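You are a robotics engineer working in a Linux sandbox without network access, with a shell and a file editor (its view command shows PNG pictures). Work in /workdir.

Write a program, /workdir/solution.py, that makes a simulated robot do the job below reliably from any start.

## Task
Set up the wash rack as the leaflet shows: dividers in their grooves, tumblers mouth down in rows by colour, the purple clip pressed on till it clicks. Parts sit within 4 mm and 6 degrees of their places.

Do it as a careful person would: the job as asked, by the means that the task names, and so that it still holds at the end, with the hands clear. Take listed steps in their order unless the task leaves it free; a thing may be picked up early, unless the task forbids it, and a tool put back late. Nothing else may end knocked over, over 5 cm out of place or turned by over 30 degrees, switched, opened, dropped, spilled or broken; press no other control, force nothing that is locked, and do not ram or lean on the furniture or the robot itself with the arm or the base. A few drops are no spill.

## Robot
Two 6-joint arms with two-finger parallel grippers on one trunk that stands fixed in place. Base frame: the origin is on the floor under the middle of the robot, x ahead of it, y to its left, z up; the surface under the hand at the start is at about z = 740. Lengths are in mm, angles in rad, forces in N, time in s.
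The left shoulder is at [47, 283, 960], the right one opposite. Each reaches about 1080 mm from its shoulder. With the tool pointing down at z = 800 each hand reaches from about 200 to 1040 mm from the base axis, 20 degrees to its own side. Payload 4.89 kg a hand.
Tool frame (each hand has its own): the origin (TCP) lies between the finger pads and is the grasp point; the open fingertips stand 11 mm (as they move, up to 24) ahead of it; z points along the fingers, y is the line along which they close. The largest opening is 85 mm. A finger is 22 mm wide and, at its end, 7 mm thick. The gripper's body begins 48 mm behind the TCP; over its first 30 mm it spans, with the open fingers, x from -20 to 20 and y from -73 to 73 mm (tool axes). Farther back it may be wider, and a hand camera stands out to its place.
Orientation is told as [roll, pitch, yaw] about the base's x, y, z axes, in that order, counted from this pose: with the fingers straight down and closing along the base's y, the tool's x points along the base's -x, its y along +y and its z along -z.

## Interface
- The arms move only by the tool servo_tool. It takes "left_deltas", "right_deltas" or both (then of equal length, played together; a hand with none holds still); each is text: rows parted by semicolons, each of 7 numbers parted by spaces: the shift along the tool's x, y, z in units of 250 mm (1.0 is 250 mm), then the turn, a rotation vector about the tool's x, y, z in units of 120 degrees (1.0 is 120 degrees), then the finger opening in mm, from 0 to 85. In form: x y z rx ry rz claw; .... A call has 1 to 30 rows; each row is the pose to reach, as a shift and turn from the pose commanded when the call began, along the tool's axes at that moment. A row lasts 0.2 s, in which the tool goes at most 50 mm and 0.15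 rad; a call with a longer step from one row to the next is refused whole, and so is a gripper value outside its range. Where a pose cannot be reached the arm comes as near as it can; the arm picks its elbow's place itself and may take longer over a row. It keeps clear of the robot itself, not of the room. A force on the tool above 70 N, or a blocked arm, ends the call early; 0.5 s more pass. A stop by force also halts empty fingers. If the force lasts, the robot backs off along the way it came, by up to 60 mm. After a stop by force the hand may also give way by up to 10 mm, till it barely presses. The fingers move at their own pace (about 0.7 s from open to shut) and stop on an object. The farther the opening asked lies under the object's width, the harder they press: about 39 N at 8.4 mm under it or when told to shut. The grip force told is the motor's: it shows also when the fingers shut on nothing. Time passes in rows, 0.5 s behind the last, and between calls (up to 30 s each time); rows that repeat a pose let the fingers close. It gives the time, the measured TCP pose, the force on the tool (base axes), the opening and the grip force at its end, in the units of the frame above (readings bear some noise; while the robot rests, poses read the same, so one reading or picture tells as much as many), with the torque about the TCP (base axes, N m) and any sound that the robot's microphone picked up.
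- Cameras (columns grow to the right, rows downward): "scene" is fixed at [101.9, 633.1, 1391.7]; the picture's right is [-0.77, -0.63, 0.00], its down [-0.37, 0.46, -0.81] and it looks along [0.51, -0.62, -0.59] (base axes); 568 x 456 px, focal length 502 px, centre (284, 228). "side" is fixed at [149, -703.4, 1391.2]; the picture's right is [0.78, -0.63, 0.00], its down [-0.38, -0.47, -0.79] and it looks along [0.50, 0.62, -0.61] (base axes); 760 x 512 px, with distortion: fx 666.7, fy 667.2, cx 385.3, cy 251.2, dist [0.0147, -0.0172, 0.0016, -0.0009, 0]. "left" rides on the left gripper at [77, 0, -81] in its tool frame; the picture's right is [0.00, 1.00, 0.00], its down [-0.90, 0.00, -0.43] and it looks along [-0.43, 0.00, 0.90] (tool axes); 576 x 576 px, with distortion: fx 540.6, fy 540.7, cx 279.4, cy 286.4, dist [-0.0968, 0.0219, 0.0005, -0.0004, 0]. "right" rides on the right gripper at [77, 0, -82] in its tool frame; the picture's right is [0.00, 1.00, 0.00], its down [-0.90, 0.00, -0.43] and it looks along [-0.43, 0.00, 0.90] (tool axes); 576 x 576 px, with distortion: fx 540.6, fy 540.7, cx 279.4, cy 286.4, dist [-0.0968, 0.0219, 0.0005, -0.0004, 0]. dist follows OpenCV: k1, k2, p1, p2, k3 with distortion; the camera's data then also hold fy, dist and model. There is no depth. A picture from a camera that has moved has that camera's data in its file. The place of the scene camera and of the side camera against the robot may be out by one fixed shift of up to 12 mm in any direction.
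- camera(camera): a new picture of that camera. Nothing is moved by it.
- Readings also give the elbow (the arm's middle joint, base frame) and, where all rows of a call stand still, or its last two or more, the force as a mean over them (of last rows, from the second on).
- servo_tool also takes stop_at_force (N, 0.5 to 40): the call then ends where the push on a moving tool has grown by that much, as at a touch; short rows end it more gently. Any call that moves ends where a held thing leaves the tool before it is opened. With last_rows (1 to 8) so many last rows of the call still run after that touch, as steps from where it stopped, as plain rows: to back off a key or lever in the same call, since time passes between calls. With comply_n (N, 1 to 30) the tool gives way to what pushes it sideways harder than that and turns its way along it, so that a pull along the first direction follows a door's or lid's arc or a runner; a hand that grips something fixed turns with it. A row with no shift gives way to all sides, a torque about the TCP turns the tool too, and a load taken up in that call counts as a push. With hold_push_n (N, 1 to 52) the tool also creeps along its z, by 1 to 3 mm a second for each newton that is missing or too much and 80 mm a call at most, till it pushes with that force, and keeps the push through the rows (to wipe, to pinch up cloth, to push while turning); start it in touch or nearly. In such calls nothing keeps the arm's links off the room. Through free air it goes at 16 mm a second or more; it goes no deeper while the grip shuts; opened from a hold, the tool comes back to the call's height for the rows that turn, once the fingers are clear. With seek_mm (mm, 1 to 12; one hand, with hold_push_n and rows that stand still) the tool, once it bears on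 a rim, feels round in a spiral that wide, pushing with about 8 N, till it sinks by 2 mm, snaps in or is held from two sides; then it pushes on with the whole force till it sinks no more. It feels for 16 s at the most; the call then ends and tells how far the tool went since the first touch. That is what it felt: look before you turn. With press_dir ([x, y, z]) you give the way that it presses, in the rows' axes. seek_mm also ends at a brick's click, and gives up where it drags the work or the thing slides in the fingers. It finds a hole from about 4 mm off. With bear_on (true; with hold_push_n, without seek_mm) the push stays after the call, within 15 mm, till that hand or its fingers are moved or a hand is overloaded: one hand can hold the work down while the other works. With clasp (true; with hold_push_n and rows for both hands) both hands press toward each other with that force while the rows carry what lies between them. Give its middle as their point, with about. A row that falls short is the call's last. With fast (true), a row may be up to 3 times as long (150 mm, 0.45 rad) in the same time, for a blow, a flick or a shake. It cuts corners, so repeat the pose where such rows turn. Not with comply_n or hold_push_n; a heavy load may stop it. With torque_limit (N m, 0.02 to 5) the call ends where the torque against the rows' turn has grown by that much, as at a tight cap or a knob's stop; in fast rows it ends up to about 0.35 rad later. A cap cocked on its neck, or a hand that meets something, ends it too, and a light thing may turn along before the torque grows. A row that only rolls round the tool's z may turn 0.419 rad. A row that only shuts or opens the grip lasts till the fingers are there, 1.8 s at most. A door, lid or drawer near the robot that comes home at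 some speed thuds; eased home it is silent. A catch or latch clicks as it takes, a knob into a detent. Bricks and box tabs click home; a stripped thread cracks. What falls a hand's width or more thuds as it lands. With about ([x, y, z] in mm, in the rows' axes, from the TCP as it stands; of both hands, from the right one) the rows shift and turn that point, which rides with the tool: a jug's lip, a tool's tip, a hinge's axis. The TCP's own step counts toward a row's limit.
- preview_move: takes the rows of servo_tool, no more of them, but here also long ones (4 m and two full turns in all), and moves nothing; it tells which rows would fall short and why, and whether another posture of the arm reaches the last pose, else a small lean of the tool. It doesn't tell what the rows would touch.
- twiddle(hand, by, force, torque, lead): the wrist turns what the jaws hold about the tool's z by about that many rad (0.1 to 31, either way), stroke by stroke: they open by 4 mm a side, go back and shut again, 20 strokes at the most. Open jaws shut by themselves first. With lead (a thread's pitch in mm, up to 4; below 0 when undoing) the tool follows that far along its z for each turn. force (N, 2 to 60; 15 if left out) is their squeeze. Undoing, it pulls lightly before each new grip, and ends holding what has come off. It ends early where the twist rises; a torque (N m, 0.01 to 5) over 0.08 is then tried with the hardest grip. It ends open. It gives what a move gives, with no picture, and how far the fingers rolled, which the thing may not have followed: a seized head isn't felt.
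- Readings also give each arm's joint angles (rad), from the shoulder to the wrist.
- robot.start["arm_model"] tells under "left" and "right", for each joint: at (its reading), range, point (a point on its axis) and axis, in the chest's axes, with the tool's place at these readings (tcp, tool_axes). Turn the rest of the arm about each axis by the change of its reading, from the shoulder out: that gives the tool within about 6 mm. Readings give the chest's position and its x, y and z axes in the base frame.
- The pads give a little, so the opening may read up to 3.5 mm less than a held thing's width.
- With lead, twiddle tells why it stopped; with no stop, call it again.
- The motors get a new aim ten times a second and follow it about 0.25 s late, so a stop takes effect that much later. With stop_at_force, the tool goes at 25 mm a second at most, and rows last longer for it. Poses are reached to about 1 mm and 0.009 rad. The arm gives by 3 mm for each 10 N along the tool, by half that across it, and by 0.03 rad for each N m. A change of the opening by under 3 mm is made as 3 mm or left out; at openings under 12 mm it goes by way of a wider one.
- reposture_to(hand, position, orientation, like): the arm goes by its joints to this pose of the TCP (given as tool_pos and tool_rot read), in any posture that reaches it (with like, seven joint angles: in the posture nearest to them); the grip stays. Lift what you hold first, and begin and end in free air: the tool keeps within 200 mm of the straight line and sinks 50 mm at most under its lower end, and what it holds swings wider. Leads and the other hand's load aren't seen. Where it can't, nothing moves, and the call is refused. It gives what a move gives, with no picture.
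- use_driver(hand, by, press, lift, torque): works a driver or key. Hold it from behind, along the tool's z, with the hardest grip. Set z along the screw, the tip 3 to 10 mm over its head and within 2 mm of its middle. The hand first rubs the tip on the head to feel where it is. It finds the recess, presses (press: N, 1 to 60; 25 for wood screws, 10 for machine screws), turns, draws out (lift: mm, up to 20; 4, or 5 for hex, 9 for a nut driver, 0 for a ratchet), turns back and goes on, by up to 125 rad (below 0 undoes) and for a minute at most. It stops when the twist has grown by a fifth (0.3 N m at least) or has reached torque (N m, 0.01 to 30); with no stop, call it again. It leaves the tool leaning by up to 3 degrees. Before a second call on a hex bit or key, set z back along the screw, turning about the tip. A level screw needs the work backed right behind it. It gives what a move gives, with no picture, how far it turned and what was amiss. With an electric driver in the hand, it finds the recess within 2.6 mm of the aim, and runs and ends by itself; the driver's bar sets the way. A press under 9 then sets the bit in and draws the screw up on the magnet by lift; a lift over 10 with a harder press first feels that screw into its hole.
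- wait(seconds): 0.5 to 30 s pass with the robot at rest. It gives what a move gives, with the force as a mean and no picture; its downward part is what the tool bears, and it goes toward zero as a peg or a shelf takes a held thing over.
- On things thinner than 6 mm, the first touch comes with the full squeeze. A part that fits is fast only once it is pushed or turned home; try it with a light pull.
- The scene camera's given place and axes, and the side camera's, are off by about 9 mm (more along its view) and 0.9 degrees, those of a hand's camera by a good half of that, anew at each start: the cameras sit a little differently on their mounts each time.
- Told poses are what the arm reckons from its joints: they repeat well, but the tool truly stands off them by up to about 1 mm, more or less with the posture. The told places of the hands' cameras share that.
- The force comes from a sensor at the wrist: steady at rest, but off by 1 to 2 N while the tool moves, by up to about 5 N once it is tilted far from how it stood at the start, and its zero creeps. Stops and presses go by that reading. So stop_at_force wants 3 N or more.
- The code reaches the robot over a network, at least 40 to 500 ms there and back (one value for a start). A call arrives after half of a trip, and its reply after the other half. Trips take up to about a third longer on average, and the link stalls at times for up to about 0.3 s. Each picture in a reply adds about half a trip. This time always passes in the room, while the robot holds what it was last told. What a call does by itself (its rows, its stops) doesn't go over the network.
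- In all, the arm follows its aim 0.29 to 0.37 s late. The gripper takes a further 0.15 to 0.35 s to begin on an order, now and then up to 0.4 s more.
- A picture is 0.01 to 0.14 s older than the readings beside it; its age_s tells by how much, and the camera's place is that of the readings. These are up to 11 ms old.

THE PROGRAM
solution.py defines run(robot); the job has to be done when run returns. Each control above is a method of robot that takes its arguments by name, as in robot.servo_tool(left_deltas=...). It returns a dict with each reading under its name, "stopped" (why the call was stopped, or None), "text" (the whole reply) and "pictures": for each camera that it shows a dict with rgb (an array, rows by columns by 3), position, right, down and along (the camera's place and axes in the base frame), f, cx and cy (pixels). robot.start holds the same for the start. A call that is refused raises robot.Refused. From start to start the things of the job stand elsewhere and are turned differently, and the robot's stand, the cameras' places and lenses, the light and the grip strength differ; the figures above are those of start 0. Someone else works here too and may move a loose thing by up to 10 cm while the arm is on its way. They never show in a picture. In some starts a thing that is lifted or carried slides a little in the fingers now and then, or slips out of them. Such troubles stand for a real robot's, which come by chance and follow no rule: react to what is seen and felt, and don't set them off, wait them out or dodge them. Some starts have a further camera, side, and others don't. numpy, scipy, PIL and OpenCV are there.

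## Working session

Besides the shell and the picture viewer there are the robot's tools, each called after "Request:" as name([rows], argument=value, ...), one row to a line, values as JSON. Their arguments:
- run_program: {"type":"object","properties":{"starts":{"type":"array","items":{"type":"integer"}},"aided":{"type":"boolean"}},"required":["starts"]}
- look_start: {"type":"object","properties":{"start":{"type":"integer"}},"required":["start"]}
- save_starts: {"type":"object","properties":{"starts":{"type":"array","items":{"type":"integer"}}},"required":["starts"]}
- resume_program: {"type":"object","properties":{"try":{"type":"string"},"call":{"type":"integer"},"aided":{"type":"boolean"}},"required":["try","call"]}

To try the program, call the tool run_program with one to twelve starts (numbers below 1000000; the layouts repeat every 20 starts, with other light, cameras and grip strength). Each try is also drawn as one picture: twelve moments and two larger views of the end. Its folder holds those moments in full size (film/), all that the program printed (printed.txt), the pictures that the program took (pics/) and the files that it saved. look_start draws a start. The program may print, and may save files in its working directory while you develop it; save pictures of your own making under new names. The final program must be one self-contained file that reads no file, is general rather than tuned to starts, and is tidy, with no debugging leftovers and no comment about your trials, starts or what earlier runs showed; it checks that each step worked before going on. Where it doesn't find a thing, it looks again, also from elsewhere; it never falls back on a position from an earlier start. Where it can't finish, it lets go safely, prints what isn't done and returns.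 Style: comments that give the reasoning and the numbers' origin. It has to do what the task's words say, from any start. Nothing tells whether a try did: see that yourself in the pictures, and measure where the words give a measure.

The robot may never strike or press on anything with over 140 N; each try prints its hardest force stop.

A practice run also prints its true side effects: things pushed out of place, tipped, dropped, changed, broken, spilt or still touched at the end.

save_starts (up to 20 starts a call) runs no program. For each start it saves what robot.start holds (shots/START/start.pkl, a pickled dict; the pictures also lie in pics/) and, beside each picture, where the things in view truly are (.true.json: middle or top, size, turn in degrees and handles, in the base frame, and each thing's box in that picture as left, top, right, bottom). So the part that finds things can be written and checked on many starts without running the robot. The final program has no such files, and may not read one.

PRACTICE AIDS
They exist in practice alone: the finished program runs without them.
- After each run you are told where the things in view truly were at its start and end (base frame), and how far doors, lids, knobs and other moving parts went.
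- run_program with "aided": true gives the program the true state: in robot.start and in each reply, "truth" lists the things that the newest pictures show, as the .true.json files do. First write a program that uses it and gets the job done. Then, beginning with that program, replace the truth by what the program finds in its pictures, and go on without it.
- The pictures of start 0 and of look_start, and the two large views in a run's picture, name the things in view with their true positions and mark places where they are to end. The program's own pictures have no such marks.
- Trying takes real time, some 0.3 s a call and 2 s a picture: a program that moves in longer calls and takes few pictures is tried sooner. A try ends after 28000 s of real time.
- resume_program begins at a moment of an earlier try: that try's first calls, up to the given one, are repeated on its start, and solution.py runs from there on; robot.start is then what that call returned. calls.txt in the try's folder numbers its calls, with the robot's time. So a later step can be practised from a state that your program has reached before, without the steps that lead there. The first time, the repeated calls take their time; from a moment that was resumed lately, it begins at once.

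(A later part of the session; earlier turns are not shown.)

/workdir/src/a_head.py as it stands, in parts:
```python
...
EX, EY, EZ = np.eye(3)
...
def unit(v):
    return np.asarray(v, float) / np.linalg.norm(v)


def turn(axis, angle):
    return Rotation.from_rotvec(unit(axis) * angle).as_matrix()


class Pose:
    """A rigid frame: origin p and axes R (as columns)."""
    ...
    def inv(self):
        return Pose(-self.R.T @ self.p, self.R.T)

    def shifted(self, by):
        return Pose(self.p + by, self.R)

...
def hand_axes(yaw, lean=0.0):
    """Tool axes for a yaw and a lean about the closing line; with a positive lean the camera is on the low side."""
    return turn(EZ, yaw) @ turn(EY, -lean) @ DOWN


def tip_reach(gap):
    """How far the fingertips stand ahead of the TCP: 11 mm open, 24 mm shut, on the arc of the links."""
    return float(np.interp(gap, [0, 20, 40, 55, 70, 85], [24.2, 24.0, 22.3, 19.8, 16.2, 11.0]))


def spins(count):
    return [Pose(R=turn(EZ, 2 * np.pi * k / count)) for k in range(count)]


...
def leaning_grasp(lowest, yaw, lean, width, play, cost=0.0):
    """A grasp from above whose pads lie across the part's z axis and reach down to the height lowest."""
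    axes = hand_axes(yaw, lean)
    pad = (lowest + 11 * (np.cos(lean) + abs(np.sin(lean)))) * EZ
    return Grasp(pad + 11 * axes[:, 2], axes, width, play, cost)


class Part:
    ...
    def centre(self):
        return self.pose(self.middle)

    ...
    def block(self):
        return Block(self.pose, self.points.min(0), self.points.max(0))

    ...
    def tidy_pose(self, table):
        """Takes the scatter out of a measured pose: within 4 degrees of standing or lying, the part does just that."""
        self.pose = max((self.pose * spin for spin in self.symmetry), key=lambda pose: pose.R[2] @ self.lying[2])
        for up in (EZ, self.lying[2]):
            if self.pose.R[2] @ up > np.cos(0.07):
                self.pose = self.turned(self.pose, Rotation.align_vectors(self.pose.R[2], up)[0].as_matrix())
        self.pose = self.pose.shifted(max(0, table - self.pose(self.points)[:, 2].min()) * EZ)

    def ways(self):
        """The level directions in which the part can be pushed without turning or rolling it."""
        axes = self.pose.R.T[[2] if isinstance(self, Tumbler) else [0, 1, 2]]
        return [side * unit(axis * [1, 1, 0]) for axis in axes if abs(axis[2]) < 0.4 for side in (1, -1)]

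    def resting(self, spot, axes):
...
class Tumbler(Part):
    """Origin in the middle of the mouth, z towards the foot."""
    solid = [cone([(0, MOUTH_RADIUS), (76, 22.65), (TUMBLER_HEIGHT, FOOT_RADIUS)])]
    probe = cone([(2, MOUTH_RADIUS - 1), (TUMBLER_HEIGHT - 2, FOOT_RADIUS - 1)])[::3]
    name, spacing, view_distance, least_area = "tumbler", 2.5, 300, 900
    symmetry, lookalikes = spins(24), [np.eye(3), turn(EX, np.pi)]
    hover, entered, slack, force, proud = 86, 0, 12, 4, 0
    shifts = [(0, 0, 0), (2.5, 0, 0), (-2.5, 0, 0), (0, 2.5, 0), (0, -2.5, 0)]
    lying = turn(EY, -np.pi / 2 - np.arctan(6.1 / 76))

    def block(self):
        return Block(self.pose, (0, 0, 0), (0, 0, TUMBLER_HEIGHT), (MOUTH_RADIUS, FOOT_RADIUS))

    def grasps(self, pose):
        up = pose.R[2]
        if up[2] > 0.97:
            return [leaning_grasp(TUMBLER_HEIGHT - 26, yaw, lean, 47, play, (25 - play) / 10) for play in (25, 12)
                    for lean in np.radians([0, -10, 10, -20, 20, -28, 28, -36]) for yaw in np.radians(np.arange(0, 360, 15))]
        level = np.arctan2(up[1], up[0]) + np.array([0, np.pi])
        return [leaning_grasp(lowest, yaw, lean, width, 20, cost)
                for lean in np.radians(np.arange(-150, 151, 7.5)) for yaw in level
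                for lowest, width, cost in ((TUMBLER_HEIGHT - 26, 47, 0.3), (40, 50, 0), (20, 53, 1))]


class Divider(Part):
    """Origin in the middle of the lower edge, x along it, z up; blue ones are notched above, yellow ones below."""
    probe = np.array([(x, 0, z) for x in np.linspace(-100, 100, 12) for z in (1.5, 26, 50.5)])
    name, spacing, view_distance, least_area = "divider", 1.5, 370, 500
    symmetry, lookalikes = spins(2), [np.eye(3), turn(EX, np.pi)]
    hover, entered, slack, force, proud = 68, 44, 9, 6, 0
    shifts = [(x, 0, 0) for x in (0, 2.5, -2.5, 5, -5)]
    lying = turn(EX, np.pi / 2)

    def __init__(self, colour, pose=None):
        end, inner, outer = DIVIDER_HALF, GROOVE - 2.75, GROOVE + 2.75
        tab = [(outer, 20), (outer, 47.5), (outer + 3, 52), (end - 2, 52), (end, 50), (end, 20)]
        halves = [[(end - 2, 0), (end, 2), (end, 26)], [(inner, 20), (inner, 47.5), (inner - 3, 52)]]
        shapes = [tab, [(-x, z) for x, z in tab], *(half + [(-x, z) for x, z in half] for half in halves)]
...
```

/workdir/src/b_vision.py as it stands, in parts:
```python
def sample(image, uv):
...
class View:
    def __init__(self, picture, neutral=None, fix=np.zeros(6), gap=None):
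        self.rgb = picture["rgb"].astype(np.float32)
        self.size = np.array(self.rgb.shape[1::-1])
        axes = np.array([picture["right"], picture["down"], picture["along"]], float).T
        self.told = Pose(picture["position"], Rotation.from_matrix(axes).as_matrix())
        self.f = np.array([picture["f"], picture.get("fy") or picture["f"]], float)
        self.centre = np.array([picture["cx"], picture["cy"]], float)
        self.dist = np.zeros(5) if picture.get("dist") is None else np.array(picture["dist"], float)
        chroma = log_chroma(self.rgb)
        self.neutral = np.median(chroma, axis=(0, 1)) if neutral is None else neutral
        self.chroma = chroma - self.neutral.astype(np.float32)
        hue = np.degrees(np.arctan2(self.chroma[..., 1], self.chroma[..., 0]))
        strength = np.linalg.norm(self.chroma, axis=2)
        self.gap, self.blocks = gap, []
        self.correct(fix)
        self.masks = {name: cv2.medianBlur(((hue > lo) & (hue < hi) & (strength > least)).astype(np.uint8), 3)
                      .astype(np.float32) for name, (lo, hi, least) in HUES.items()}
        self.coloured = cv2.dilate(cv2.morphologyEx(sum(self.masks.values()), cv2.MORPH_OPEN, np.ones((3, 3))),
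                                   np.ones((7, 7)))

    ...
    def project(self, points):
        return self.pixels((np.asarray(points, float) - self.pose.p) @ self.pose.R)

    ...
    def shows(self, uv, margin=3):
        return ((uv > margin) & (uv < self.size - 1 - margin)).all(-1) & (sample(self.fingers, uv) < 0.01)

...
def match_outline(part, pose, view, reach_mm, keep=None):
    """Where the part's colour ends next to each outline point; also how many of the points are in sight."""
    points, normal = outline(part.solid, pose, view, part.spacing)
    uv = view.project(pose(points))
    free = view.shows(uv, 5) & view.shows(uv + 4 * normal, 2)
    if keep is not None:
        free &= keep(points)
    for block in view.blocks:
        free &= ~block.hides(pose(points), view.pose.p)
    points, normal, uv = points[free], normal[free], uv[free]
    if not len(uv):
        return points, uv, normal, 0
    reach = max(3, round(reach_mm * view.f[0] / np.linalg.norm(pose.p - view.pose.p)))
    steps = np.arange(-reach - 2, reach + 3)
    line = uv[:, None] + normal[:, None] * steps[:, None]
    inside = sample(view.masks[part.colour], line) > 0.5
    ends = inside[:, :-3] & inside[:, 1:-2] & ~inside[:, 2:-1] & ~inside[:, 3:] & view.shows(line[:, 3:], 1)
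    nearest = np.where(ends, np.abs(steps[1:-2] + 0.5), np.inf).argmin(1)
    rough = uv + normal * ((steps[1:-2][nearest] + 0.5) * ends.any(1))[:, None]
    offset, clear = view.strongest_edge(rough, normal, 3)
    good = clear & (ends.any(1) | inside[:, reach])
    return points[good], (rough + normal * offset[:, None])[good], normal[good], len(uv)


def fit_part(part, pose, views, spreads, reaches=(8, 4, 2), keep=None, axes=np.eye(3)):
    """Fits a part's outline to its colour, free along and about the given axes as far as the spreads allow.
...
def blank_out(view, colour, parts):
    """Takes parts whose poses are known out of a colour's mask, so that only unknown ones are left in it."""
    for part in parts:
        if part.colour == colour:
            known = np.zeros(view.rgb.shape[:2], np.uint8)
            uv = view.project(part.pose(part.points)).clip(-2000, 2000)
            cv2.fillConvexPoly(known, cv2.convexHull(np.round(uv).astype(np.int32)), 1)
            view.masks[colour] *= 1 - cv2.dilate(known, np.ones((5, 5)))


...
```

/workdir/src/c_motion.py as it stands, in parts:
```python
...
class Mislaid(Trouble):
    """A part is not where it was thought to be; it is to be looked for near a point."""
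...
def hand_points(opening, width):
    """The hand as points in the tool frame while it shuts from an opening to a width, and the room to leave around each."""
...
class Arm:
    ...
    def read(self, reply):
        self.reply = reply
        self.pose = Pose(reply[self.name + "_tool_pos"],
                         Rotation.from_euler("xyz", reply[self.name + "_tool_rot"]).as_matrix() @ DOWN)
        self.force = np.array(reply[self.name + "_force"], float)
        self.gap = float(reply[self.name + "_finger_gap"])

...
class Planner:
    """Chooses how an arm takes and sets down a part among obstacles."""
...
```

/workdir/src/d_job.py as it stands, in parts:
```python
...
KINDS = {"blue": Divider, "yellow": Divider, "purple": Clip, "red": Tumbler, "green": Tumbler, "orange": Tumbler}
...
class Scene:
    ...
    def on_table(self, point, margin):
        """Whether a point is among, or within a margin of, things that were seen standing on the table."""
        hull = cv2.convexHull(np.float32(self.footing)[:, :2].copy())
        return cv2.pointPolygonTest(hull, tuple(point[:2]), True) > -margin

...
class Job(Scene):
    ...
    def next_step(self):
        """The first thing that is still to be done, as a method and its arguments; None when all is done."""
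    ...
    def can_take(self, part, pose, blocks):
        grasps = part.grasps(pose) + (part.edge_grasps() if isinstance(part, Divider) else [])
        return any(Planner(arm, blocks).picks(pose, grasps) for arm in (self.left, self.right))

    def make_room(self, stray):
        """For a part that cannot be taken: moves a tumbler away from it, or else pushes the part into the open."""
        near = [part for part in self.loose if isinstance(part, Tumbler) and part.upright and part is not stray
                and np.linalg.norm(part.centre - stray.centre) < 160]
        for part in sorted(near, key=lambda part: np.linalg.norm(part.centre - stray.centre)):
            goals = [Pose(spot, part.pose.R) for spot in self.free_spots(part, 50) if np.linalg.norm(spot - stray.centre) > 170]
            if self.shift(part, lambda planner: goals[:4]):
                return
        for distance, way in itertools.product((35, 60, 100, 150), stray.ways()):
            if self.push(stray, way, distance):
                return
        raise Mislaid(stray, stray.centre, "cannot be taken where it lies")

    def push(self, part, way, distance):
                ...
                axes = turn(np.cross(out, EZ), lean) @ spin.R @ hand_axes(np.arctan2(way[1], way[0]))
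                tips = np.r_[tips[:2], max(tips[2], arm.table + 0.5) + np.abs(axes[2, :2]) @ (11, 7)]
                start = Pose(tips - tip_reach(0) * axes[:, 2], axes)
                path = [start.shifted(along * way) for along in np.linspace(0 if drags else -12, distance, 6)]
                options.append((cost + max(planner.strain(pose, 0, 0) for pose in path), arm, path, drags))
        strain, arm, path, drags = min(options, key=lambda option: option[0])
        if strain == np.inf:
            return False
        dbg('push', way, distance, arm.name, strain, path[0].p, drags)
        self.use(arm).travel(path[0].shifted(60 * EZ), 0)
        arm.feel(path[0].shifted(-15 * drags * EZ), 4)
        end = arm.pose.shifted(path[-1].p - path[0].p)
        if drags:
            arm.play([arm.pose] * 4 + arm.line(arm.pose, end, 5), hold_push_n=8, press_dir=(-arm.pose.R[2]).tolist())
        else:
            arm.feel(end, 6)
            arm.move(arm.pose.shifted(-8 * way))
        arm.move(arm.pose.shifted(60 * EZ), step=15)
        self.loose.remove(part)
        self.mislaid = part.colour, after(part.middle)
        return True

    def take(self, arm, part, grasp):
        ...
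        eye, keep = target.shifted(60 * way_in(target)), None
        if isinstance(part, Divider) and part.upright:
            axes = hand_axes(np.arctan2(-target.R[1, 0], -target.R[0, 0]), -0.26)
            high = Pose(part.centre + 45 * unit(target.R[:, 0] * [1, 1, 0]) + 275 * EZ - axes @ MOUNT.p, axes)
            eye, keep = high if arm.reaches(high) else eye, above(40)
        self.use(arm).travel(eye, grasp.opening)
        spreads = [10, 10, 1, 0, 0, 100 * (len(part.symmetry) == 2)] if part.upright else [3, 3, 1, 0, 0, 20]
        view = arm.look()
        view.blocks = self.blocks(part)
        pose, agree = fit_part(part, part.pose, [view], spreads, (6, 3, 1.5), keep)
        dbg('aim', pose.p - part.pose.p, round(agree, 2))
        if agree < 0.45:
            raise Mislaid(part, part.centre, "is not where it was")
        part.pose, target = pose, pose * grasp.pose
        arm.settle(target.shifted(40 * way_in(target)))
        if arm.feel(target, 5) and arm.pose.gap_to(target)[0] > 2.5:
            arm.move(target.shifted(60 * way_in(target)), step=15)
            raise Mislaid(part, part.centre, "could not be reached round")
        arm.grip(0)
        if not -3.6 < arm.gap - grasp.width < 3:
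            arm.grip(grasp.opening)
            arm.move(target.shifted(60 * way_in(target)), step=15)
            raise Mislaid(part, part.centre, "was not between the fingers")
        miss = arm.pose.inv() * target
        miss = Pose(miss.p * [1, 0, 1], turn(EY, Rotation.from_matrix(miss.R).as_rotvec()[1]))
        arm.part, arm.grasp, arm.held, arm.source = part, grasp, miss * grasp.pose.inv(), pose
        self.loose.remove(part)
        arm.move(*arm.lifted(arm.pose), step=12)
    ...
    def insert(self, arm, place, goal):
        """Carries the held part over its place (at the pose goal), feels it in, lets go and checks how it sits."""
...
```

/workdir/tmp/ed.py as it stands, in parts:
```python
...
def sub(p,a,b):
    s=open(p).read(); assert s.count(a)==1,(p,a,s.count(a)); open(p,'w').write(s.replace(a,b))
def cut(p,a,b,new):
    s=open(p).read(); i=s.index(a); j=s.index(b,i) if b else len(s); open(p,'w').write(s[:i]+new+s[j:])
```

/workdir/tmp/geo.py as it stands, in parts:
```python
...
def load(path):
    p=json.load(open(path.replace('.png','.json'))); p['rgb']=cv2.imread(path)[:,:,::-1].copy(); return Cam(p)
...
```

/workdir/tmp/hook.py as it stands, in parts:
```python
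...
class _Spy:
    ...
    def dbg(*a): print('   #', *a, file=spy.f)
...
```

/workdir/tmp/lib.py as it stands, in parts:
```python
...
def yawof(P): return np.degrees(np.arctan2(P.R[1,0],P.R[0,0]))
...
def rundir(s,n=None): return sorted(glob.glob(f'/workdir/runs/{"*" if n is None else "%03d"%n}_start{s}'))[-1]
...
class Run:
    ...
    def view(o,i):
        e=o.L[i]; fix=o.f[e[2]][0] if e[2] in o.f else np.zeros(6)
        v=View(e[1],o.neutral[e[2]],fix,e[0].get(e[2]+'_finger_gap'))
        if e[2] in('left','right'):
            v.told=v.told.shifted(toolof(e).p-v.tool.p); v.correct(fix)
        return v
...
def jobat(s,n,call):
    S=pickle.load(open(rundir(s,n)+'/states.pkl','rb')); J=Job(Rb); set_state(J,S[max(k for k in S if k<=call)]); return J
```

```bash
cd /workdir && grep -B12 -A26 "seat (0, 0, 0) \[-0.12 -0.07 10.1" runs/018_start10/trace.txt | cut -c1-260; echo; grep -B8 -A3 "not between" runs/018_start11/trace.txt | head -30 | cut -c1-220
```

```text
36 80.7 servo l [781.2, 366.6, 831.5] [-0.002, 0.0, 0.224] F [-0.1, 0.4, -0.1] gap 28.0 0.0  
37 82.3 servo l [781.2, 365.5, 831.6] [-0.002, 0.0, 0.215] F [-0.5, 0.8, 0.0] gap 28.0 0.0  
38 85.3 servo l [781.0, 365.7, 792.4] [0.003, 0.0, 0.22] F [0.3, 0.7, -0.1] gap 28.0 0.0 {'stop_at_force': 5} 
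39 87.6 servo l [781.2, 365.5, 791.7] [0.003, 0.0, 0.22] F [0.1, 0.7, -0.3] gap 4.0 20.6  
40 91.0 servo l [781.1, 365.4, 891.9] [0.003, 0.0, 0.22] F [0.1, 0.7, -0.3] gap 4.0 21.3  
41 95.2 servo l [779.7, -6.7, 890.9] [0.0, 0.002, -0.368] F [-0.9, 1.0, 0.1] gap 4.0 20.8  
42 PIC 15 left
   # rack 0 [ 0.07 -0.09  0.  ] -21.02 0.8
43 98.7 servo l [778.9, -6.5, 859.1] [0.0, 0.002, -0.368] F [0.2, 0.6, -1.1] gap 4.0 20.9 {'stop_at_force': 5} 
44 100.3 servo l [778.7, -6.7, 859.1] [0.0, 0.002, -0.368] F [0.0, 0.8, -1.3] gap 4.0 20.7  
45 104.2 servo l [778.1, -7.2, 801.4] [0.005, -0.004, -0.363] F [0.0, 1.9, 0.9] gap 4.0 21.0 {'stop_at_force': 6} ["stopped in row 14 (left hand): the force on the tool changed by as much as was asked; the commanded pose now lies on the row's line, as far alon
46 106.1 servo l [778.3, -7.0, 801.3] [-0.003, -0.005, -0.365] F [-0.2, 1.3, 1.0] gap 4.0 21.4 {'stop_at_force': 16} ["stopped in row 4 (left hand): the force on the tool changed by as much as was asked; the commanded pose now lies on the row's line, as far al
   # seat (0, 0, 0) [-0.12 -0.07 10.1 ]
47 108.7 servo l [778.6, -8.0, 858.2] [0.002, 0.004, -0.366] F [-0.2, 0.4, -0.4] gap 4.0 20.8  
48 110.3 servo l [781.2, -7.8, 859.0] [-0.005, 0.0, -0.367] F [0.0, 0.2, -0.5] gap 4.0 21.0  
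49 111.9 servo l [781.0, -7.9, 858.0] [-0.005, 0.0, -0.367] F [-1.1, 1.0, -0.1] gap 4.0 20.4 {'stop_at_force': 6} ["stopped in row 3 (left hand): the force on the tool changed by as much as was asked; the commanded pose now lies on the row's line, as far along
   # seat (2.5, 0, 0) [ 2.73  0.06 66.8 ]
50 113.5 servo l [781.1, -7.9, 858.9] [0.004, 0.003, -0.367] F [-0.4, 0.5, -0.7] gap 4.0 21.7  
51 115.1 servo l [776.1, -6.1, 859.8] [0.004, 0.003, -0.367] F [-0.1, 0.0, -0.1] gap 4.0 21.8  
52 117.0 servo l [776.0, -6.3, 853.9] [-0.002, 0.0, -0.367] F [0.3, 0.2, -0.8] gap 4.0 21.1 {'stop_at_force': 6} ["stopped in row 5 (left hand): the force on the tool changed by as much as was asked; the commanded pose now lies on the row's line, as far along 
   # seat (-2.5, 0, 0) [-2.51 -0.24 62.7 ]
53 118.5 servo l [776.1, -6.1, 859.5] [-0.002, -0.002, -0.367] F [-0.5, 0.5, -1.2] gap 4.0 21.5  
54 120.1 servo l [781.7, -8.2, 859.8] [-0.002, 0.003, -0.367] F [-2.8, 2.1, -0.4] gap 4.0 20.8  
55 121.7 servo l [783.0, -8.8, 859.2] [0.001, -0.004, -0.365] F [-3.3, 1.8, 0.2] gap 4.0 20.7  
56 123.5 servo l [784.0, -8.3, 854.1] [0.002, -0.005, -0.366] F [-0.8, 1.4, -0.1] gap 4.0 21.3 {'stop_at_force': 6} ["stopped in row 4 (left hand): the force on the tool changed by as much as was asked; the commanded pose now lies on the row's line, as far alo
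   # seat (5, 0, 0) [ 5.67  0.76 62.9 ]
57 125.0 servo l [783.0, -9.7, 858.8] [0.002, -0.005, -0.366] F [0.7, 0.6, -1.4] gap 4.0 21.5  
58 126.6 servo l [774.5, -4.8, 859.6] [-0.002, 0.003, -0.367] F [0.2, 0.3, -0.5] gap 4.0 21.1  
59 128.1 servo l [773.3, -5.8, 859.1] [-0.002, 0.003, -0.367] F [-0.5, 0.5, -0.8] gap 4.0 21.8  
60 129.7 servo l [773.6, -4.8, 859.0] [-0.002, 0.003, -0.365] F [0.0, 0.1, -0.9] gap 4.0 21.0  
61 131.8 servo l [774.5, -5.0, 850.4] [0.0, 0.003, -0.365] F [-0.1, 0.0, -1.5] gap 4.0 21.6 {'stop_at_force': 6} ["stopped in row 5 (left hand): the force on the tool changed by as much as was asked; the commanded pose now lies on the row's line, as far along 
   # seat (-5, 0, 0) [-4.38  0.43 59.2 ]
62 133.3 servo l [773.0, -5.0, 859.1] [0.002, -0.004, -0.374] F [0.0, 0.4, -0.7] gap 4.0 21.0  
   # TROUBLE the blue divider does not go in
63 138.8 servo l [780.5, 366.0, 817.8] [0.0, -0.004, 0.222] F [0.1, 1.1, 0.0] gap 4.0 21.5  
64 140.8 servo l [780.7, 365.8, 812.4] [0.0, -0.005, 0.222] F [-0.8, 0.2, -0.4] gap 4.0 21.2 {'stop_at_force': 4} ["stopped in row 5 (left hand): the force on the tool changed by as much as was asked; the commanded pose now lies on the row's line, as far along
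65 142.9 servo l [780.7, 365.8, 812.4] [0.0, -0.004, 0.222] F [-0.2, -0.1, -0.3] gap 16.0 0.1  
66 145.4 servo l [780.4, 365.8, 857.7] [0.002, 0.001, 0.221] F [-0.6, 0.5, -1.2] gap 16.0 0.0  
   = STATE 66

   # aim [-0.19 -0.03  0.39] 0.66
211 425.1 servo r [558.7, -157.3, 815.3] [0.003, -0.448, 0.564] F [0.2, -1.0, 0.0] gap 73.3 0.1  
212 426.3 servo r [559.4, -155.6, 814.4] [-0.005, -0.447, 0.559] F [0.9, -0.9, -0.5] gap 73.3 0.1  
213 427.5 servo r [559.0, -156.9, 815.5] [0.007, -0.44, 0.554] F [1.7, -0.3, -0.6] gap 73.3 0.0  
214 430.3 servo r [558.8, -157.1, 774.9] [-0.005, -0.445, 0.567] F [1.2, -0.9, -0.4] gap 73.3 0.0 {'stop_at_force': 5} 
215 432.3 servo r [558.8, -157.2, 775.0] [-0.005, -0.445, 0.567] F [0.8, -1.0, -0.2] gap 56.1 35.4  
216 434.1 servo r [558.8, -157.1, 775.0] [-0.005, -0.445, 0.567] F [0.9, -0.6, -0.2] gap 73.3 0.1  
217 436.1 servo r [558.3, -157.1, 834.7] [0.007, -0.44, 0.554] F [0.8, -1.1, -0.9] gap 73.3 0.0  
   # TROUBLE the red tumbler was not between the fingers
   = STATE 217
218 437.3 servo r [558.5, -157.1, 871.8] [0.007, -0.44, 0.555] F [1.5, -0.6, -1.7] gap 73.6 0.1  
219 439.8 servo r [465.3, -173.6, 1064.1] [-0.007, -0.003, 0.262] F [0.9, -0.9, -0.6] gap 85.1 0.1  
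--
229 463.9 servo r [553.6, -160.6, 833.1] [-0.002, -0.709, 0.559] F [1.7, -1.1, -0.9] gap 73.3 0.1  
230 PIC 61 right
   # aim [-0.39 -0.12  0.1 ] 0.7
231 465.5 servo r [553.8, -160.7, 813.9] [-0.003, -0.714, 0.569] F [1.6, -0.8, -1.2] gap 73.3 0.0  
232 468.4 servo r [554.6, -160.7, 773.6] [0.009, -0.716, 0.554] F [1.0, -0.3, -0.5] gap 73.3 0.0 {'stop_at_force': 5} 
233 470.2 servo r [554.6, -160.8, 773.7] [0.009, -0.716, 0.554] F [1.1, -0.4, -0.5] gap 56.8 35.5  
234 472.0 servo r [554.6, -160.8, 773.7] [0.009, -0.716, 0.554] F [1.0, -0.2, -0.5] gap 73.3 0.0  
235 474.1 servo r [554.5, -160.1, 833.6] [-0.001, -0.711, 0.567] F [1.5, -1.1, -1.3] gap 73.3 0.2  
   # TROUBLE the red tumbler was not between the fingers
   = STATE 235
236 475.3 servo r [554.4, -159.8, 872.7] [-0.001, -0.711, 0.567] F [2.0, -0.9, -1.2] gap 73.3 0.1  
237 478.1 servo r [466.2, -174.1, 1064.4] [-0.004, 0.0, 0.256] F [0.4, -0.8, 0.2] gap 85.1 0.0  
--
   # aim [-0.5  -0.12 -0.08] 0.69
249 504.4 servo r [552.0, -162.9, 813.5] [0.0, -0.846, 0.567] F [1.4, -0.9, -0.9] gap 73.3 0.0  
250 505.6 servo r [552.8, -162.4, 812.5] [0.0, -0.846, 0.567] F [1.4, -0.9, -1.2] gap 73.3 0.0  
251 506.8 servo r [551.3, -161.9, 813.5] [0.0, -0.846, 0.567] F [1.3, 0.2, -1.3] gap 73.3 0.0  
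```

View /workdir/runs/018_start7/film.png

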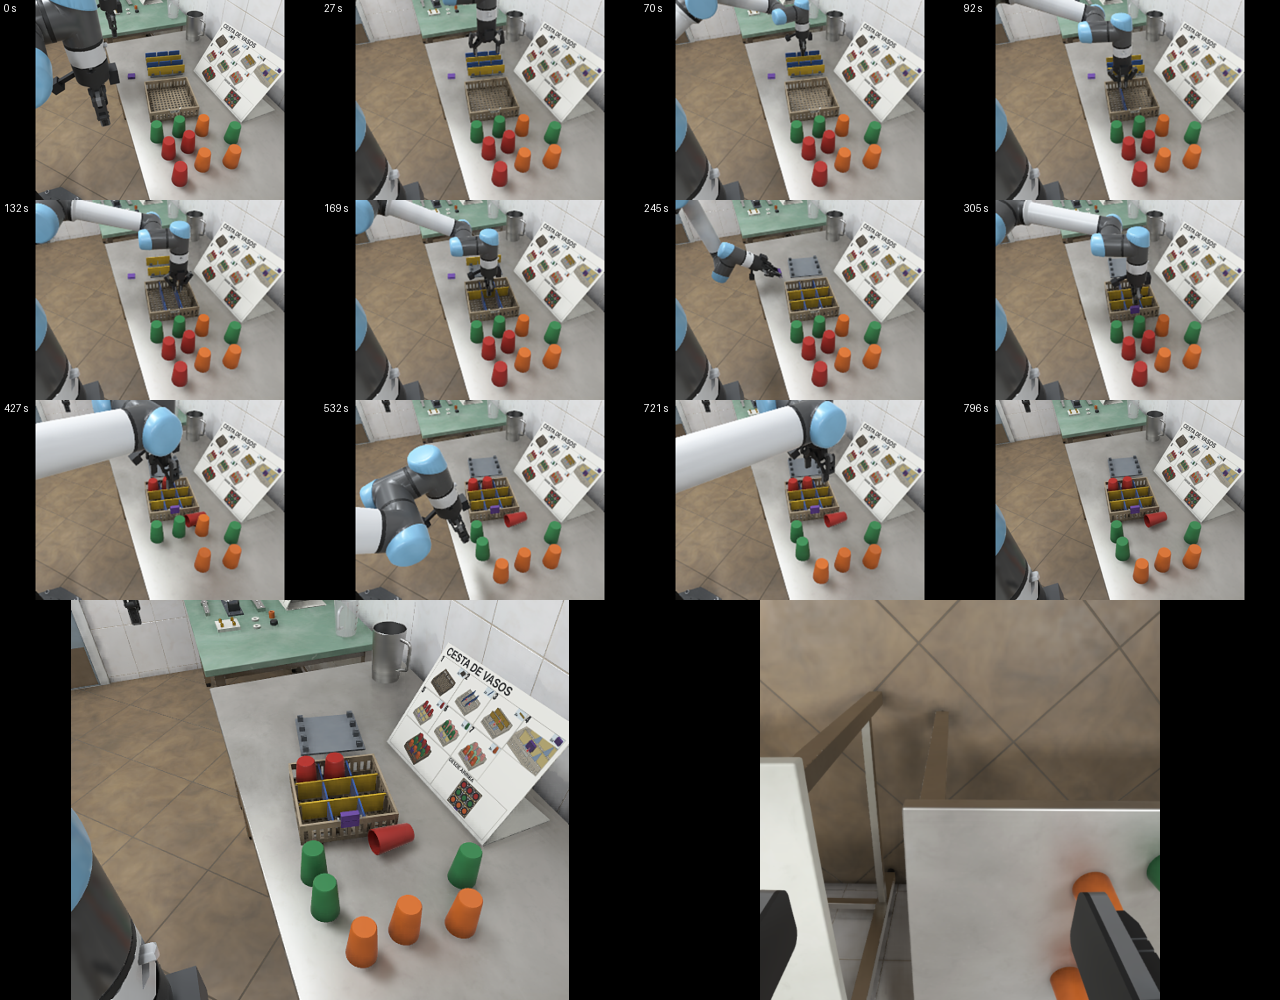

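```bash
cd /workdir && cat > tmp/slips.py <<'EOF'
import glob,re,sys
for f in sorted(glob.glob('/workdir/runs/0[12][0-9]_start*/trace.txt')):
    if int(f.split('/')[-2][:3])<int(sys.argv[1]): continue
    L=open(f).read().split('\n')
    for i,l in enumerate(L):
        if 'slipped out' in l and 'TROUBLE' in l:
            mv=[x for x in L[:i] if ' servo ' in x]
            g=max(k for k in range(1,len(mv)) if float(re.search(r'gap \S+ (\S+)',mv[k])[1])>10 and float(re.search(r'gap \S+ (\S+)',mv[k-1])[1])<10)
            pos=lambda x:[float(v) for v in re.search(r'\[([^\]]*)\]',x)[1].split(',')]
            a,b=pos(mv[g]),pos(mv[-1]); t=float(mv[-1].split()[1])-float(mv[g].split()[1])
            loc=next((x for x in L[i:] if '# locate' in x),'')
            nums=re.findall(r'-?\d+\.\d*',loc)
            print(f.split('/')[-2],l[15:32],'call+%d'%(len(mv)-1-g),'t %.1f'%t,'dxy %.0f dz %.0f'%(((a[0]-b[0])**2+(a[1]-b[1])**2)**.5,b[2]-a[2]),'->',nums[2:6] if nums else None)
EOF
python tmp/slips.py 13
```

```text
013_start25 e red tumbler sli call+1 t 1.6 dxy 0 dz 50 -> ['783.24', '0.', '0.', '1.']
014_start20 e orange tumbler  call+1 t 2.0 dxy 1 dz 61 -> ['783.42', '0.', '-0.', '1.']
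014_start27 e yellow divider  call+1 t 2.0 dxy 0 dz 59 -> ['770.72', '-0.', '0.', '1.']
014_start35 e red tumbler sli call+1 t 2.8 dxy 1 dz 104 -> ['765.47', '-0.9', '0.43', '-0.07']
015_start1 e blue divider sl call+2 t 6.3 dxy 259 dz 100 -> ['777.76', '-0.31', '-0.95', '-0.02']
015_start1 e blue divider sl call+2 t 4.5 dxy 113 dz 100 -> ['771.12', '-0.', '-0.', '1.']
015_start4 e blue divider sl call+1 t 1.6 dxy 0 dz 56 -> ['771.93', '-0.', '0.', '1.']
015_start4 e blue divider sl call+1 t 2.3 dxy 1 dz 89 -> ['772.14', '-0.', '0.', '1.']
016_start1 e blue divider sl call+2 t 8.7 dxy 123 dz 142 -> ['773.8', '-0.21', '-0.88', '-0.43']
016_start4 e blue divider sl call+1 t 1.7 dxy 1 dz 58 -> ['771.88', '-0.', '0.', '1.']
016_start9 e blue divider sl call+1 t 2.1 dxy 1 dz 62 -> ['771.46', '0.', '-0.', '1.']
017_start36 e blue divider sl call+1 t 2.3 dxy 1 dz 69 -> ['771.64', '-0.', '0.', '1.']
017_start36 e red tumbler sli call+1 t 2.8 dxy 0 dz 101 -> ['783.4', '0.', '0.', '1.']
017_start43 e red tumbler sli call+1 t 1.7 dxy 1 dz 64 -> ['783.32', '0.', '-0.', '1.']
017_start43 e orange tumbler  call+1 t 2.0 dxy 1 dz 75 -> ['765.09', '0.35', '0.94', '-0.06']
018_start1 e blue divider sl call+1 t 1.9 dxy 0 dz 66 -> ['771.4', '0.', '0.', '1.']
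018_start1 e blue divider sl call+1 t 2.1 dxy 0 dz 81 -> ['771.12', '0.', '0.', '1.']
018_start1 e green tumbler s call+1 t 2.0 dxy 0 dz 76 -> ['764.34', '0.78', '0.63', '-0.08']
018_start10 e red tumbler sli call+1 t 3.3 dxy 0 dz 105 -> ['764.55', '-0.93', '-0.37', '-0.06']
018_start2 e yellow divider  call+2 t 5.6 dxy 63 dz 99 -> ['753.54', '0.', '-0.88', '-0.48']
018_start4 e yellow divider  call+1 t 2.5 dxy 1 dz 98 -> ['772.2', '-0.', '0.', '1.']
018_start4 e yellow divider  call+1 t 1.9 dxy 0 dz 70 -> ['772.34', '-0.', '-0.', '1.']
018_start4 e yellow divider  call+1 t 2.6 dxy 1 dz 100 -> ['779.3', '-0.', '0.48', '0.88']
018_start4 e red tumbler sli call+1 t 1.7 dxy 0 dz 64 -> ['783.12', '-0.', '-0.', '1.']
018_start4 e green tumbler s call+1 t 1.5 dxy 0 dz 53 -> ['782.8', '0.', '-0.', '1.']
018_start9 e red tumbler sli call+1 t 2.4 dxy 0 dz 88 -> ['782.28', '0.', '-0.', '1.']
```

```bash
cd /workdir/tmp && cat > t30.py <<'EOF'
from lib import *
s,n=int(sys.argv[1]),int(sys.argv[2])
S=pickle.load(open(rundir(s,n)+'/states.pkl','rb'))
F=pickle.load(open(rundir(s,n)+'/fits.pkl','rb'))
J=jobat(s,n,10**6)
f=max([f for f in F if f[1]>1][-8:],key=lambda f:f[5])
part=KINDS[f[2]](f[2],Pose(*f[4])); part.tidy_pose(J.left.table); J.loose.append(part); J.mislaid=None
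print(J.rack.p,yawof(J.rack),part.centre,J.rack.inv()(part.centre),part.pose.R)
blocks=J.blocks(part)
for way in part.ways():
  for distance in (35,60,100,150):
    after=part.pose.shifted(distance*way)
    buried=[int(sum((block.distance(part.pose(part.probe) + along * way) == 0).sum() for block in blocks)) for along in range(0, distance + 10, 5)]
    print(way,distance,buried[0],max(buried),J.on_table(after(part.middle),30),J.can_take(part,after,blocks))
EOF
python t30.py 7 18; python t30.py 2 18; cat t21.py
```

```text
[811.4   80.25 738.45] -98.82039291827195 [875.77 -71.84 764.9 ] [140.42  86.93  26.45] [[ 0.07  0.08  0.99]
 [ 0.11 -0.99  0.07]
 [ 0.99  0.11 -0.07]]
[ 1.    0.07 -0.  ] 35 0 0 True False
[ 1.    0.07 -0.  ] 60 0 4 True True
[ 1.    0.07 -0.  ] 100 0 4 True True
[ 1.    0.07 -0.  ] 150 0 4 True True
[-1.   -0.07  0.  ] 35 0 0 True False
[-1.   -0.07  0.  ] 60 0 0 True False
[-1.   -0.07  0.  ] 100 0 0 True False
[-1.   -0.07  0.  ] 150 0 10 True False
[653.43 -55.47 739.1 ] -11.534470322779622 [702.88 103.91 753.93] [ 16.59 166.05  14.83] [[ 0.99  0.07  0.13]
 [ 0.15 -0.47 -0.87]
 [-0.    0.88 -0.48]]
[ 0.99  0.15 -0.  ] 35 0 0 True False
[ 0.99  0.15 -0.  ] 60 0 0 True False
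[ 0.99  0.15 -0.  ] 100 0 0 True False
[ 0.99  0.15 -0.  ] 150 0 0 False False
[-0.99 -0.15  0.  ] 35 0 2 True False
[-0.99 -0.15  0.  ] 60 0 2 True False
[-0.99 -0.15  0.  ] 100 0 2 True False
[-0.99 -0.15  0.  ] 150 0 2 True False
import lib
from t15 import *
# offline: which recovery is planned for synthetic strays
class Done(Exception): pass
def fake(self,arm,part,grasp): raise Done()
Job.take=fake
def ftravel(self,*a): raise Done()
Arm.travel=ftravel
Job.take_stock=lambda *a:None
out=[]
lib.dbg=lambda *a: out.append(a)
rng=np.random.default_rng(int(sys.argv[2]))
for s in range(20):
  for rep in range(2):
    if len(LAY[s][1])<13: continue
    J,cl=mkjob(s); J.footing+=[p for q in J.loose for p in q.pose(q.probe[::4])]+[cl]; out.clear()
    for p in J.loose: p.standing=True
    if sys.argv[1]=='t':
        for pl in PLACES[:4]:
            q=[p for p in J.loose if p.colour==pl.colour][0]; J.loose.remove(q); J.seated[pl]=q
        J.seated[CLIP_PLACE]=Clip('purple'); q=[p for p in J.loose if p.colour=='red'][rep]; place=PLACES[5]; c=q.centre*[1,1,0]+740*EZ
        for k in range(999):
            P=q.resting(c+np.r_[rng.normal(size=2)*50,0],turn(EZ,rng.uniform(0,7))@q.lying)
            if min(b.distance(P(np.vstack([q.probe,q.probe*[1,1,0]+43*EZ]))).min() for b in J.blocks(q))>1: break
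    else:
        q=[p for p in J.loose if p.colour=='blue'][rep]; place=PLACES[0]; c=q.centre*[1,1,0]+740*EZ
        if sys.argv[1]=='f':
          for k in range(9999):
            P=q.resting(c+np.r_[rng.normal(size=2)*60,0],q.pose.R@turn(EZ,rng.normal()*.4+np.pi*rng.integers(2))@q.lying)
            if min(b.distance(P(q.probe)).min() for b in J.blocks(q))>1 and not J.in_rack(P.p): break
        else:
          for k in range(9999):
            P=q.pose*Pose(R=turn(EZ,np.pi*rng.integers(2)))*Pose((rng.normal()*6,rng.uniform(-45,45),1),turn(EX,rng.uniform(.25,1.3)))
            g=np.array([(x,y,z) for x in np.linspace(-100,100,30) for z in np.linspace(1,52,12) for y in(-1,1)]); d=[b.distance(P(g)) for b in J.blocks(q)]
            if min(x.min() for x in d)>0 and min(x[g[:,2]>15].min() for x in d)<1.5: break
    q.pose=P; q.standing=False; q.tidy_pose(740); t=time.time()
    if isinstance(q,Divider):
        o=[p for p in J.loose if p.colour=='blue' and p is not q][0]; J.loose.remove(o); J.seated[PLACES[1]]=o
    try: J.fill(place)
    except Done: pass
    except Trouble as e: out.append(('FAIL',e))
    print(s,q.centre.round(),np.degrees(np.arccos(q.pose.R[2,2])).round(),*out[-1],round(time.time()-t))
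```

```bash
cd /workdir && cp -r src tmp/src_bak_018 && cat > tmp/e1.py <<'EOF'
import sys; sys.path.insert(0,'/workdir/tmp')
from ed import *
sub(H,"pad = (lowest + 11 * (np.cos(lean) + abs(np.sin(lean)))) * EZ","pad = (lowest + 11 * (abs(np.cos(lean)) + abs(np.sin(lean)))) * EZ")
sub(H,"hover, entered, slack, force, proud = 86, 0, 12, 4, 0","hover, entered, slack, force, proud = 86, 0, 22, 4, 0")
sub(H,"hover, entered, slack, force, proud = 68, 44, 9, 6, 0","hover, entered, slack, force, proud = 68, 44, 17, 6, 0")
sub(H,'''        """The level directions in which the part can be pushed without turning or rolling it."""
        axes = self.pose.R.T[[2] if isinstance(self, Tumbler) else [0, 1, 2]]
        return [side * unit(axis * [1, 1, 0]) for axis in axes if abs(axis[2]) < 0.4 for side in (1, -1)]
''','''        """Level directions in which to push the part: along its own axes or nearly, so that it does not roll off."""
        axes = self.pose.R.T[[2] if isinstance(self, Tumbler) else [0, 1, 2]]
        return [turn(EZ, skew) @ unit(side * axis * [1, 1, 0]) for skew in (0, -0.45, 0.45)
                for axis in axes if abs(axis[2]) < 0.7 for side in (1, -1)]
''')
# same-colour background
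sub(V,"        self.gap, self.blocks = gap, []\n","        self.gap, self.blocks = gap, []\n        self.blanked = collections.defaultdict(lambda: np.zeros(self.rgb.shape[:2], np.float32))\n")
sub(V,'''            known = np.zeros(view.rgb.shape[:2], np.uint8)
            uv = view.project(part.pose(part.points)).clip(-2000, 2000)
            cv2.fillConvexPoly(known, cv2.convexHull(np.round(uv).astype(np.int32)), 1)
            view.masks[colour] *= 1 - cv2.dilate(known, np.ones((5, 5)))
''','''            ring = cv2.convexHull(np.round(view.project(part.pose(part.points)).clip(-2000, 2000)).astype(np.int32))
            cv2.fillConvexPoly(view.blanked[colour], ring, 1)
            cv2.polylines(view.blanked[colour], [ring], True, 1, 5)
    view.masks[colour] *= 1 - view.blanked[colour]
''')
sub(V,"    free = view.shows(uv, 5) & view.shows(uv + 4 * normal, 2)\n","    free = view.shows(uv, 5) & view.shows(uv + 4 * normal, 2) & (sample(view.blanked[part.colour], uv) < 0.01)\n")
sub(J,'''        view.blocks = self.blocks(part)
        pose, agree = fit_part(part, part.pose, [view], spreads, (6, 3, 1.5), keep)
''','''        view.blocks = self.blocks(part)
        blank_out(view, part.colour, self.seated.values())
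        pose, agree = fit_part(part, part.pose, [view], spreads, (6, 3, 1.5), keep)
''')
sub(J,"if not -3.6 < arm.gap - grasp.width < 3:","if abs(arm.gap - grasp.width) > 3.6:")
cut(J,"        for distance, way in itertools.product((35, 60, 100, 150), stray.ways()):","        dbg('push', way",'''        blocks, moves = self.blocks(stray), []

        def room(move):
            return np.min([block.distance(stray.pose(stray.probe) + move) for block in blocks], axis=0)
        for distance, way in itertools.product((35, 60, 100, 150), sorted(stray.ways(), key=lambda way: way[0])):
            # A part may graze something on its way: it is then turned aside.
            buried = [(room(along * way) == 0).mean() for along in range(0, distance + 10, 5)]
            if max(buried) < buried[0] + 0.1 and self.on_table(stray.centre + distance * way, 30):
                moves.append(distance * way)
        # Best is a push after which it can be taken. Any other may still make it fall over, or lie more in the open.
        sure = (move for move in moves if self.can_take(stray, stray.pose.shifted(move), blocks))
        for move in itertools.chain(sure, sorted(moves, key=lambda move: -room(move).clip(0, 40).mean())):
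            if self.push(stray, unit(move), np.linalg.norm(move)):
                return
        raise Mislaid(stray, stray.centre, "cannot be taken where it lies")

    def push(self, part, way, distance):
        """Pushes a part along with the shut fingertips; tells whether the hand had room for that."""
        blocks, own, heights = self.blocks(part), part.block(), part.pose(part.points)[:, 2]
        # From behind; a flat part with no room there is pressed on and dragged, as the pads grip better than it.
        holds = [(part.centre[2] - depth, False, -depth / 10) for depth in (14, 7, 0, -7) if depth > -np.ptp(heights) / 4]
        if np.ptp(heights) < 20:
            holds.append((heights.max() + 2, True, 3))
        options = []
        for arm in (self.left, self.right):
            planner, out = Planner(arm, blocks), unit((part.centre - arm.base) * [1, 1, 0])
            for lean, spin, (height, drags, cost) in itertools.product((0, 0.25, 0.5), spins(4), holds):
                axes = turn(np.cross(out, EZ), lean) @ spin.R @ hand_axes(np.arctan2(way[1], way[0]))
                tips = np.r_[part.centre[:2], max(height, arm.table + 0.5) + np.abs(axes[2, :2]) @ (11, 7)]
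                start = Pose(tips - tip_reach(0) * axes[:, 2], axes)
                hand = start(hand_points(0, 0)[0])
                if not drags:
                    if own.distance(hand).min() > 0 and all(own.distance(hand - back * way).min() > 0 for back in range(5, 110, 5)):
                        continue
                    back = next(back for back in range(150, -5, -2) if own.distance(hand - back * way).min() < 6 or back < 0)
                    start = start.shifted(-back * way)
                path = [start.shifted(along * way) for along in np.linspace(0, distance + 5, 6)]
                options.append((cost + max(planner.strain(pose, 0, 0) for pose in path), arm, path, drags))
        strain, arm, path, drags = min(options, key=lambda option: option[0], default=(np.inf, None, None, None))
        if strain == np.inf:
            return False
''')
sub(J,"self.mislaid = part.colour, after(part.middle)","self.mislaid = part.colour, part.centre + distance * way")
EOF
cat tmp/ed.py; python tmp/e1.py; grep -n "def push" -A45 src/d_job.py
```

```text
import os; os.chdir('/workdir')
H,V,M,J='src/a_head.py','src/b_vision.py','src/c_motion.py','src/d_job.py'
def sub(p,a,b):
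    s=open(p).read(); assert s.count(a)==1,(p,a,s.count(a)); open(p,'w').write(s.replace(a,b))
def cut(p,a,b,new):
    s=open(p).read(); i=s.index(a); j=s.index(b,i) if b else len(s); open(p,'w').write(s[:i]+new+s[j:])
375:    def push(self, part, way, distance):
376-        """Pushes a part along with the shut fingertips; tells whether the hand had room for that."""
377-        blocks, own, heights = self.blocks(part), part.block(), part.pose(part.points)[:, 2]
378-        # From behind; a flat part with no room there is pressed on and dragged, as the pads grip better than it.
379-        holds = [(part.centre[2] - depth, False, -depth / 10) for depth in (14, 7, 0, -7) if depth > -np.ptp(heights) / 4]
380-        if np.ptp(heights) < 20:
381-            holds.append((heights.max() + 2, True, 3))
382-        options = []
383-        for arm in (self.left, self.right):
384-            planner, out = Planner(arm, blocks), unit((part.centre - arm.base) * [1, 1, 0])
385-            for lean, spin, (height, drags, cost) in itertools.product((0, 0.25, 0.5), spins(4), holds):
386-                axes = turn(np.cross(out, EZ), lean) @ spin.R @ hand_axes(np.arctan2(way[1], way[0]))
387-                tips = np.r_[part.centre[:2], max(height, arm.table + 0.5) + np.abs(axes[2, :2]) @ (11, 7)]
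388-                start = Pose(tips - tip_reach(0) * axes[:, 2], axes)
389-                hand = start(hand_points(0, 0)[0])
390-                if not drags:
391-                    if own.distance(hand).min() > 0 and all(own.distance(hand - back * way).min() > 0 for back in range(5, 110, 5)):
392-                        continue
393-                    back = next(back for back in range(150, -5, -2) if own.distance(hand - back * way).min() < 6 or back < 0)
394-                    start = start.shifted(-back * way)
395-                path = [start.shifted(along * way) for along in np.linspace(0, distance + 5, 6)]
396-                options.append((cost + max(planner.strain(pose, 0, 0) for pose in path), arm, path, drags))
397-        strain, arm, path, drags = min(options, key=lambda option: option[0], default=(np.inf, None, None, None))
398-        if strain == np.inf:
399-            return False
400-        dbg('push', way, distance, arm.name, strain, path[0].p, drags)
401-        self.use(arm).travel(path[0].shifted(60 * EZ), 0)
402-        arm.feel(path[0].shifted(-15 * drags * EZ), 4)
403-        end = arm.pose.shifted(path[-1].p - path[0].p)
404-        if drags:
405-            arm.play([arm.pose] * 4 + arm.line(arm.pose, end, 5), hold_push_n=8, press_dir=(-arm.pose.R[2]).tolist())
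406-        else:
407-            arm.feel(end, 6)
408-            arm.move(arm.pose.shifted(-8 * way))
409-        arm.move(arm.pose.shifted(60 * EZ), step=15)
410-        self.loose.remove(part)
411-        self.mislaid = part.colour, part.centre + distance * way
412-        return True
413-
414-    def take(self, arm, part, grasp):
415-        """Makes sure of a part's pose from just above it, grips it and lifts it clear."""
416-        target = part.pose * grasp.pose
417-        eye, keep = target.shifted(60 * way_in(target)), None
418-        if isinstance(part, Divider) and part.upright:
419-            axes = hand_axes(np.arctan2(-target.R[1, 0], -target.R[0, 0]), -0.26)
420-            high = Pose(part.centre + 45 * unit(target.R[:, 0] * [1, 1, 0]) + 275 * EZ - axes @ MOUNT.p, axes)
```

```bash
cd /workdir && cat > tmp/e2.py <<'EOF'
import sys; sys.path.insert(0,'/workdir/tmp')
from ed import *
cut(J,"        blocks, own, heights = self.blocks(part)","        if strain == np.inf:\n            return False\n        dbg('push'",'''        heights, (points, pads) = part.pose(part.points)[:, 2], hand_points(0, 0)
        # From behind; a flat part with no room there is pressed on and dragged, as the pads grip better than it.
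        holds = [(heights.mean() - depth, False, -depth / 10) for depth in (14, 7, 1, -5) if depth > -np.ptp(heights) / 4]
        holds += [(heights.max() + 2, True, 3)] * int(np.ptp(heights) < 20)
        options, backs = [], np.arange(130, 0, -2)[:, None, None] * way
        for arm in (self.left, self.right):
            planner, out = Planner(arm, self.blocks(part)), unit((part.centre - arm.base) * [1, 1, 0])
            for lean, spin, (height, drags, cost) in itertools.product((0, 0.25, 0.5), spins(4), holds):
                axes = turn(np.cross(out, EZ), lean) @ spin.R @ hand_axes(np.arctan2(way[1], way[0]))
                tips = np.r_[part.centre[:2], max(height, arm.table + 0.5) + np.abs(axes[2, :2]) @ (11, 7)]
                start = Pose(tips - tip_reach(0) * axes[:, 2], axes)
                if not drags:
                    gaps = part.block().distance(np.vstack(start(points[pads == 0]) - backs)).reshape(len(backs), -1).min(1)
                    start = start.shifted(-backs[np.argmax(gaps < 7), 0])
                path = [start.shifted(along * way) for along in np.linspace(0, distance + 6, 6)]
                options.append((cost + max(planner.strain(pose, 0, 0) for pose in path), arm, path, drags))
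        strain, arm, path, drags = min(options, key=lambda option: option[0])
''')
sub(J,"holds = [(heights.mean() - depth","holds = [(part.centre[2] - depth")
EOF
python tmp/e2.py; cd tmp; cat > t31.py <<'EOF'
import lib
from lib import *
# t31.py start run : what the job would do next with the stray that was located last
s,n=int(sys.argv[1]),int(sys.argv[2])
F=pickle.load(open(rundir(s,n)+'/fits.pkl','rb'))
J=jobat(s,n,10**6)
f=max([f for f in F if f[1]>1][-4:],key=lambda f:f[5])
part=KINDS[f[2]](f[2],Pose(*f[4])); part.tidy_pose(J.left.table); J.loose.append(part); J.mislaid=None
class Done(Exception): pass
def stop(*a): raise Done()
Job.take=stop; Arm.travel=stop; Job.take_stock=lambda *a:None
t=time.time()
try: st=J.next_step(); st[0](*st[1:])
except Done: pass
except Trouble as e: print('FAIL',e)
print(part.centre,time.time()-t)
EOF
python t31.py 7 18; python t31.py 2 18; python t31.py 11 18; python t31.py 3 18
```

```text
   # push [0.87 0.5  0.  ] 60.00000000000001 right 0.01504223852559261 [ 809.66 -108.69  775.85] False
[875.75 -72.13 764.64] 11.16150188446045
   # push [ 0.96 -0.3   0.  ] 150.00000000000003 right 3.2024835694845373 [594.52 127.26 786.41] False
[702.88 103.91 753.93] 3.1061954498291016
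   # shift green 0.36 [ 0.  0. -1.] [ 0.  0. -1.] [ 727.4  -299.89  740.95] [0. 0. 1.]
[ 583.4  -145.11  764.87] 9.917790412902832
   # shift orange 3.61 [-0.05 -0.02 -1.  ] [-0.09 -0.54 -0.83] [597.43 197.45 769.24] [ 1.    0.   -0.08]
[857.43  74.59 845.6 ] 14.52277135848999
```

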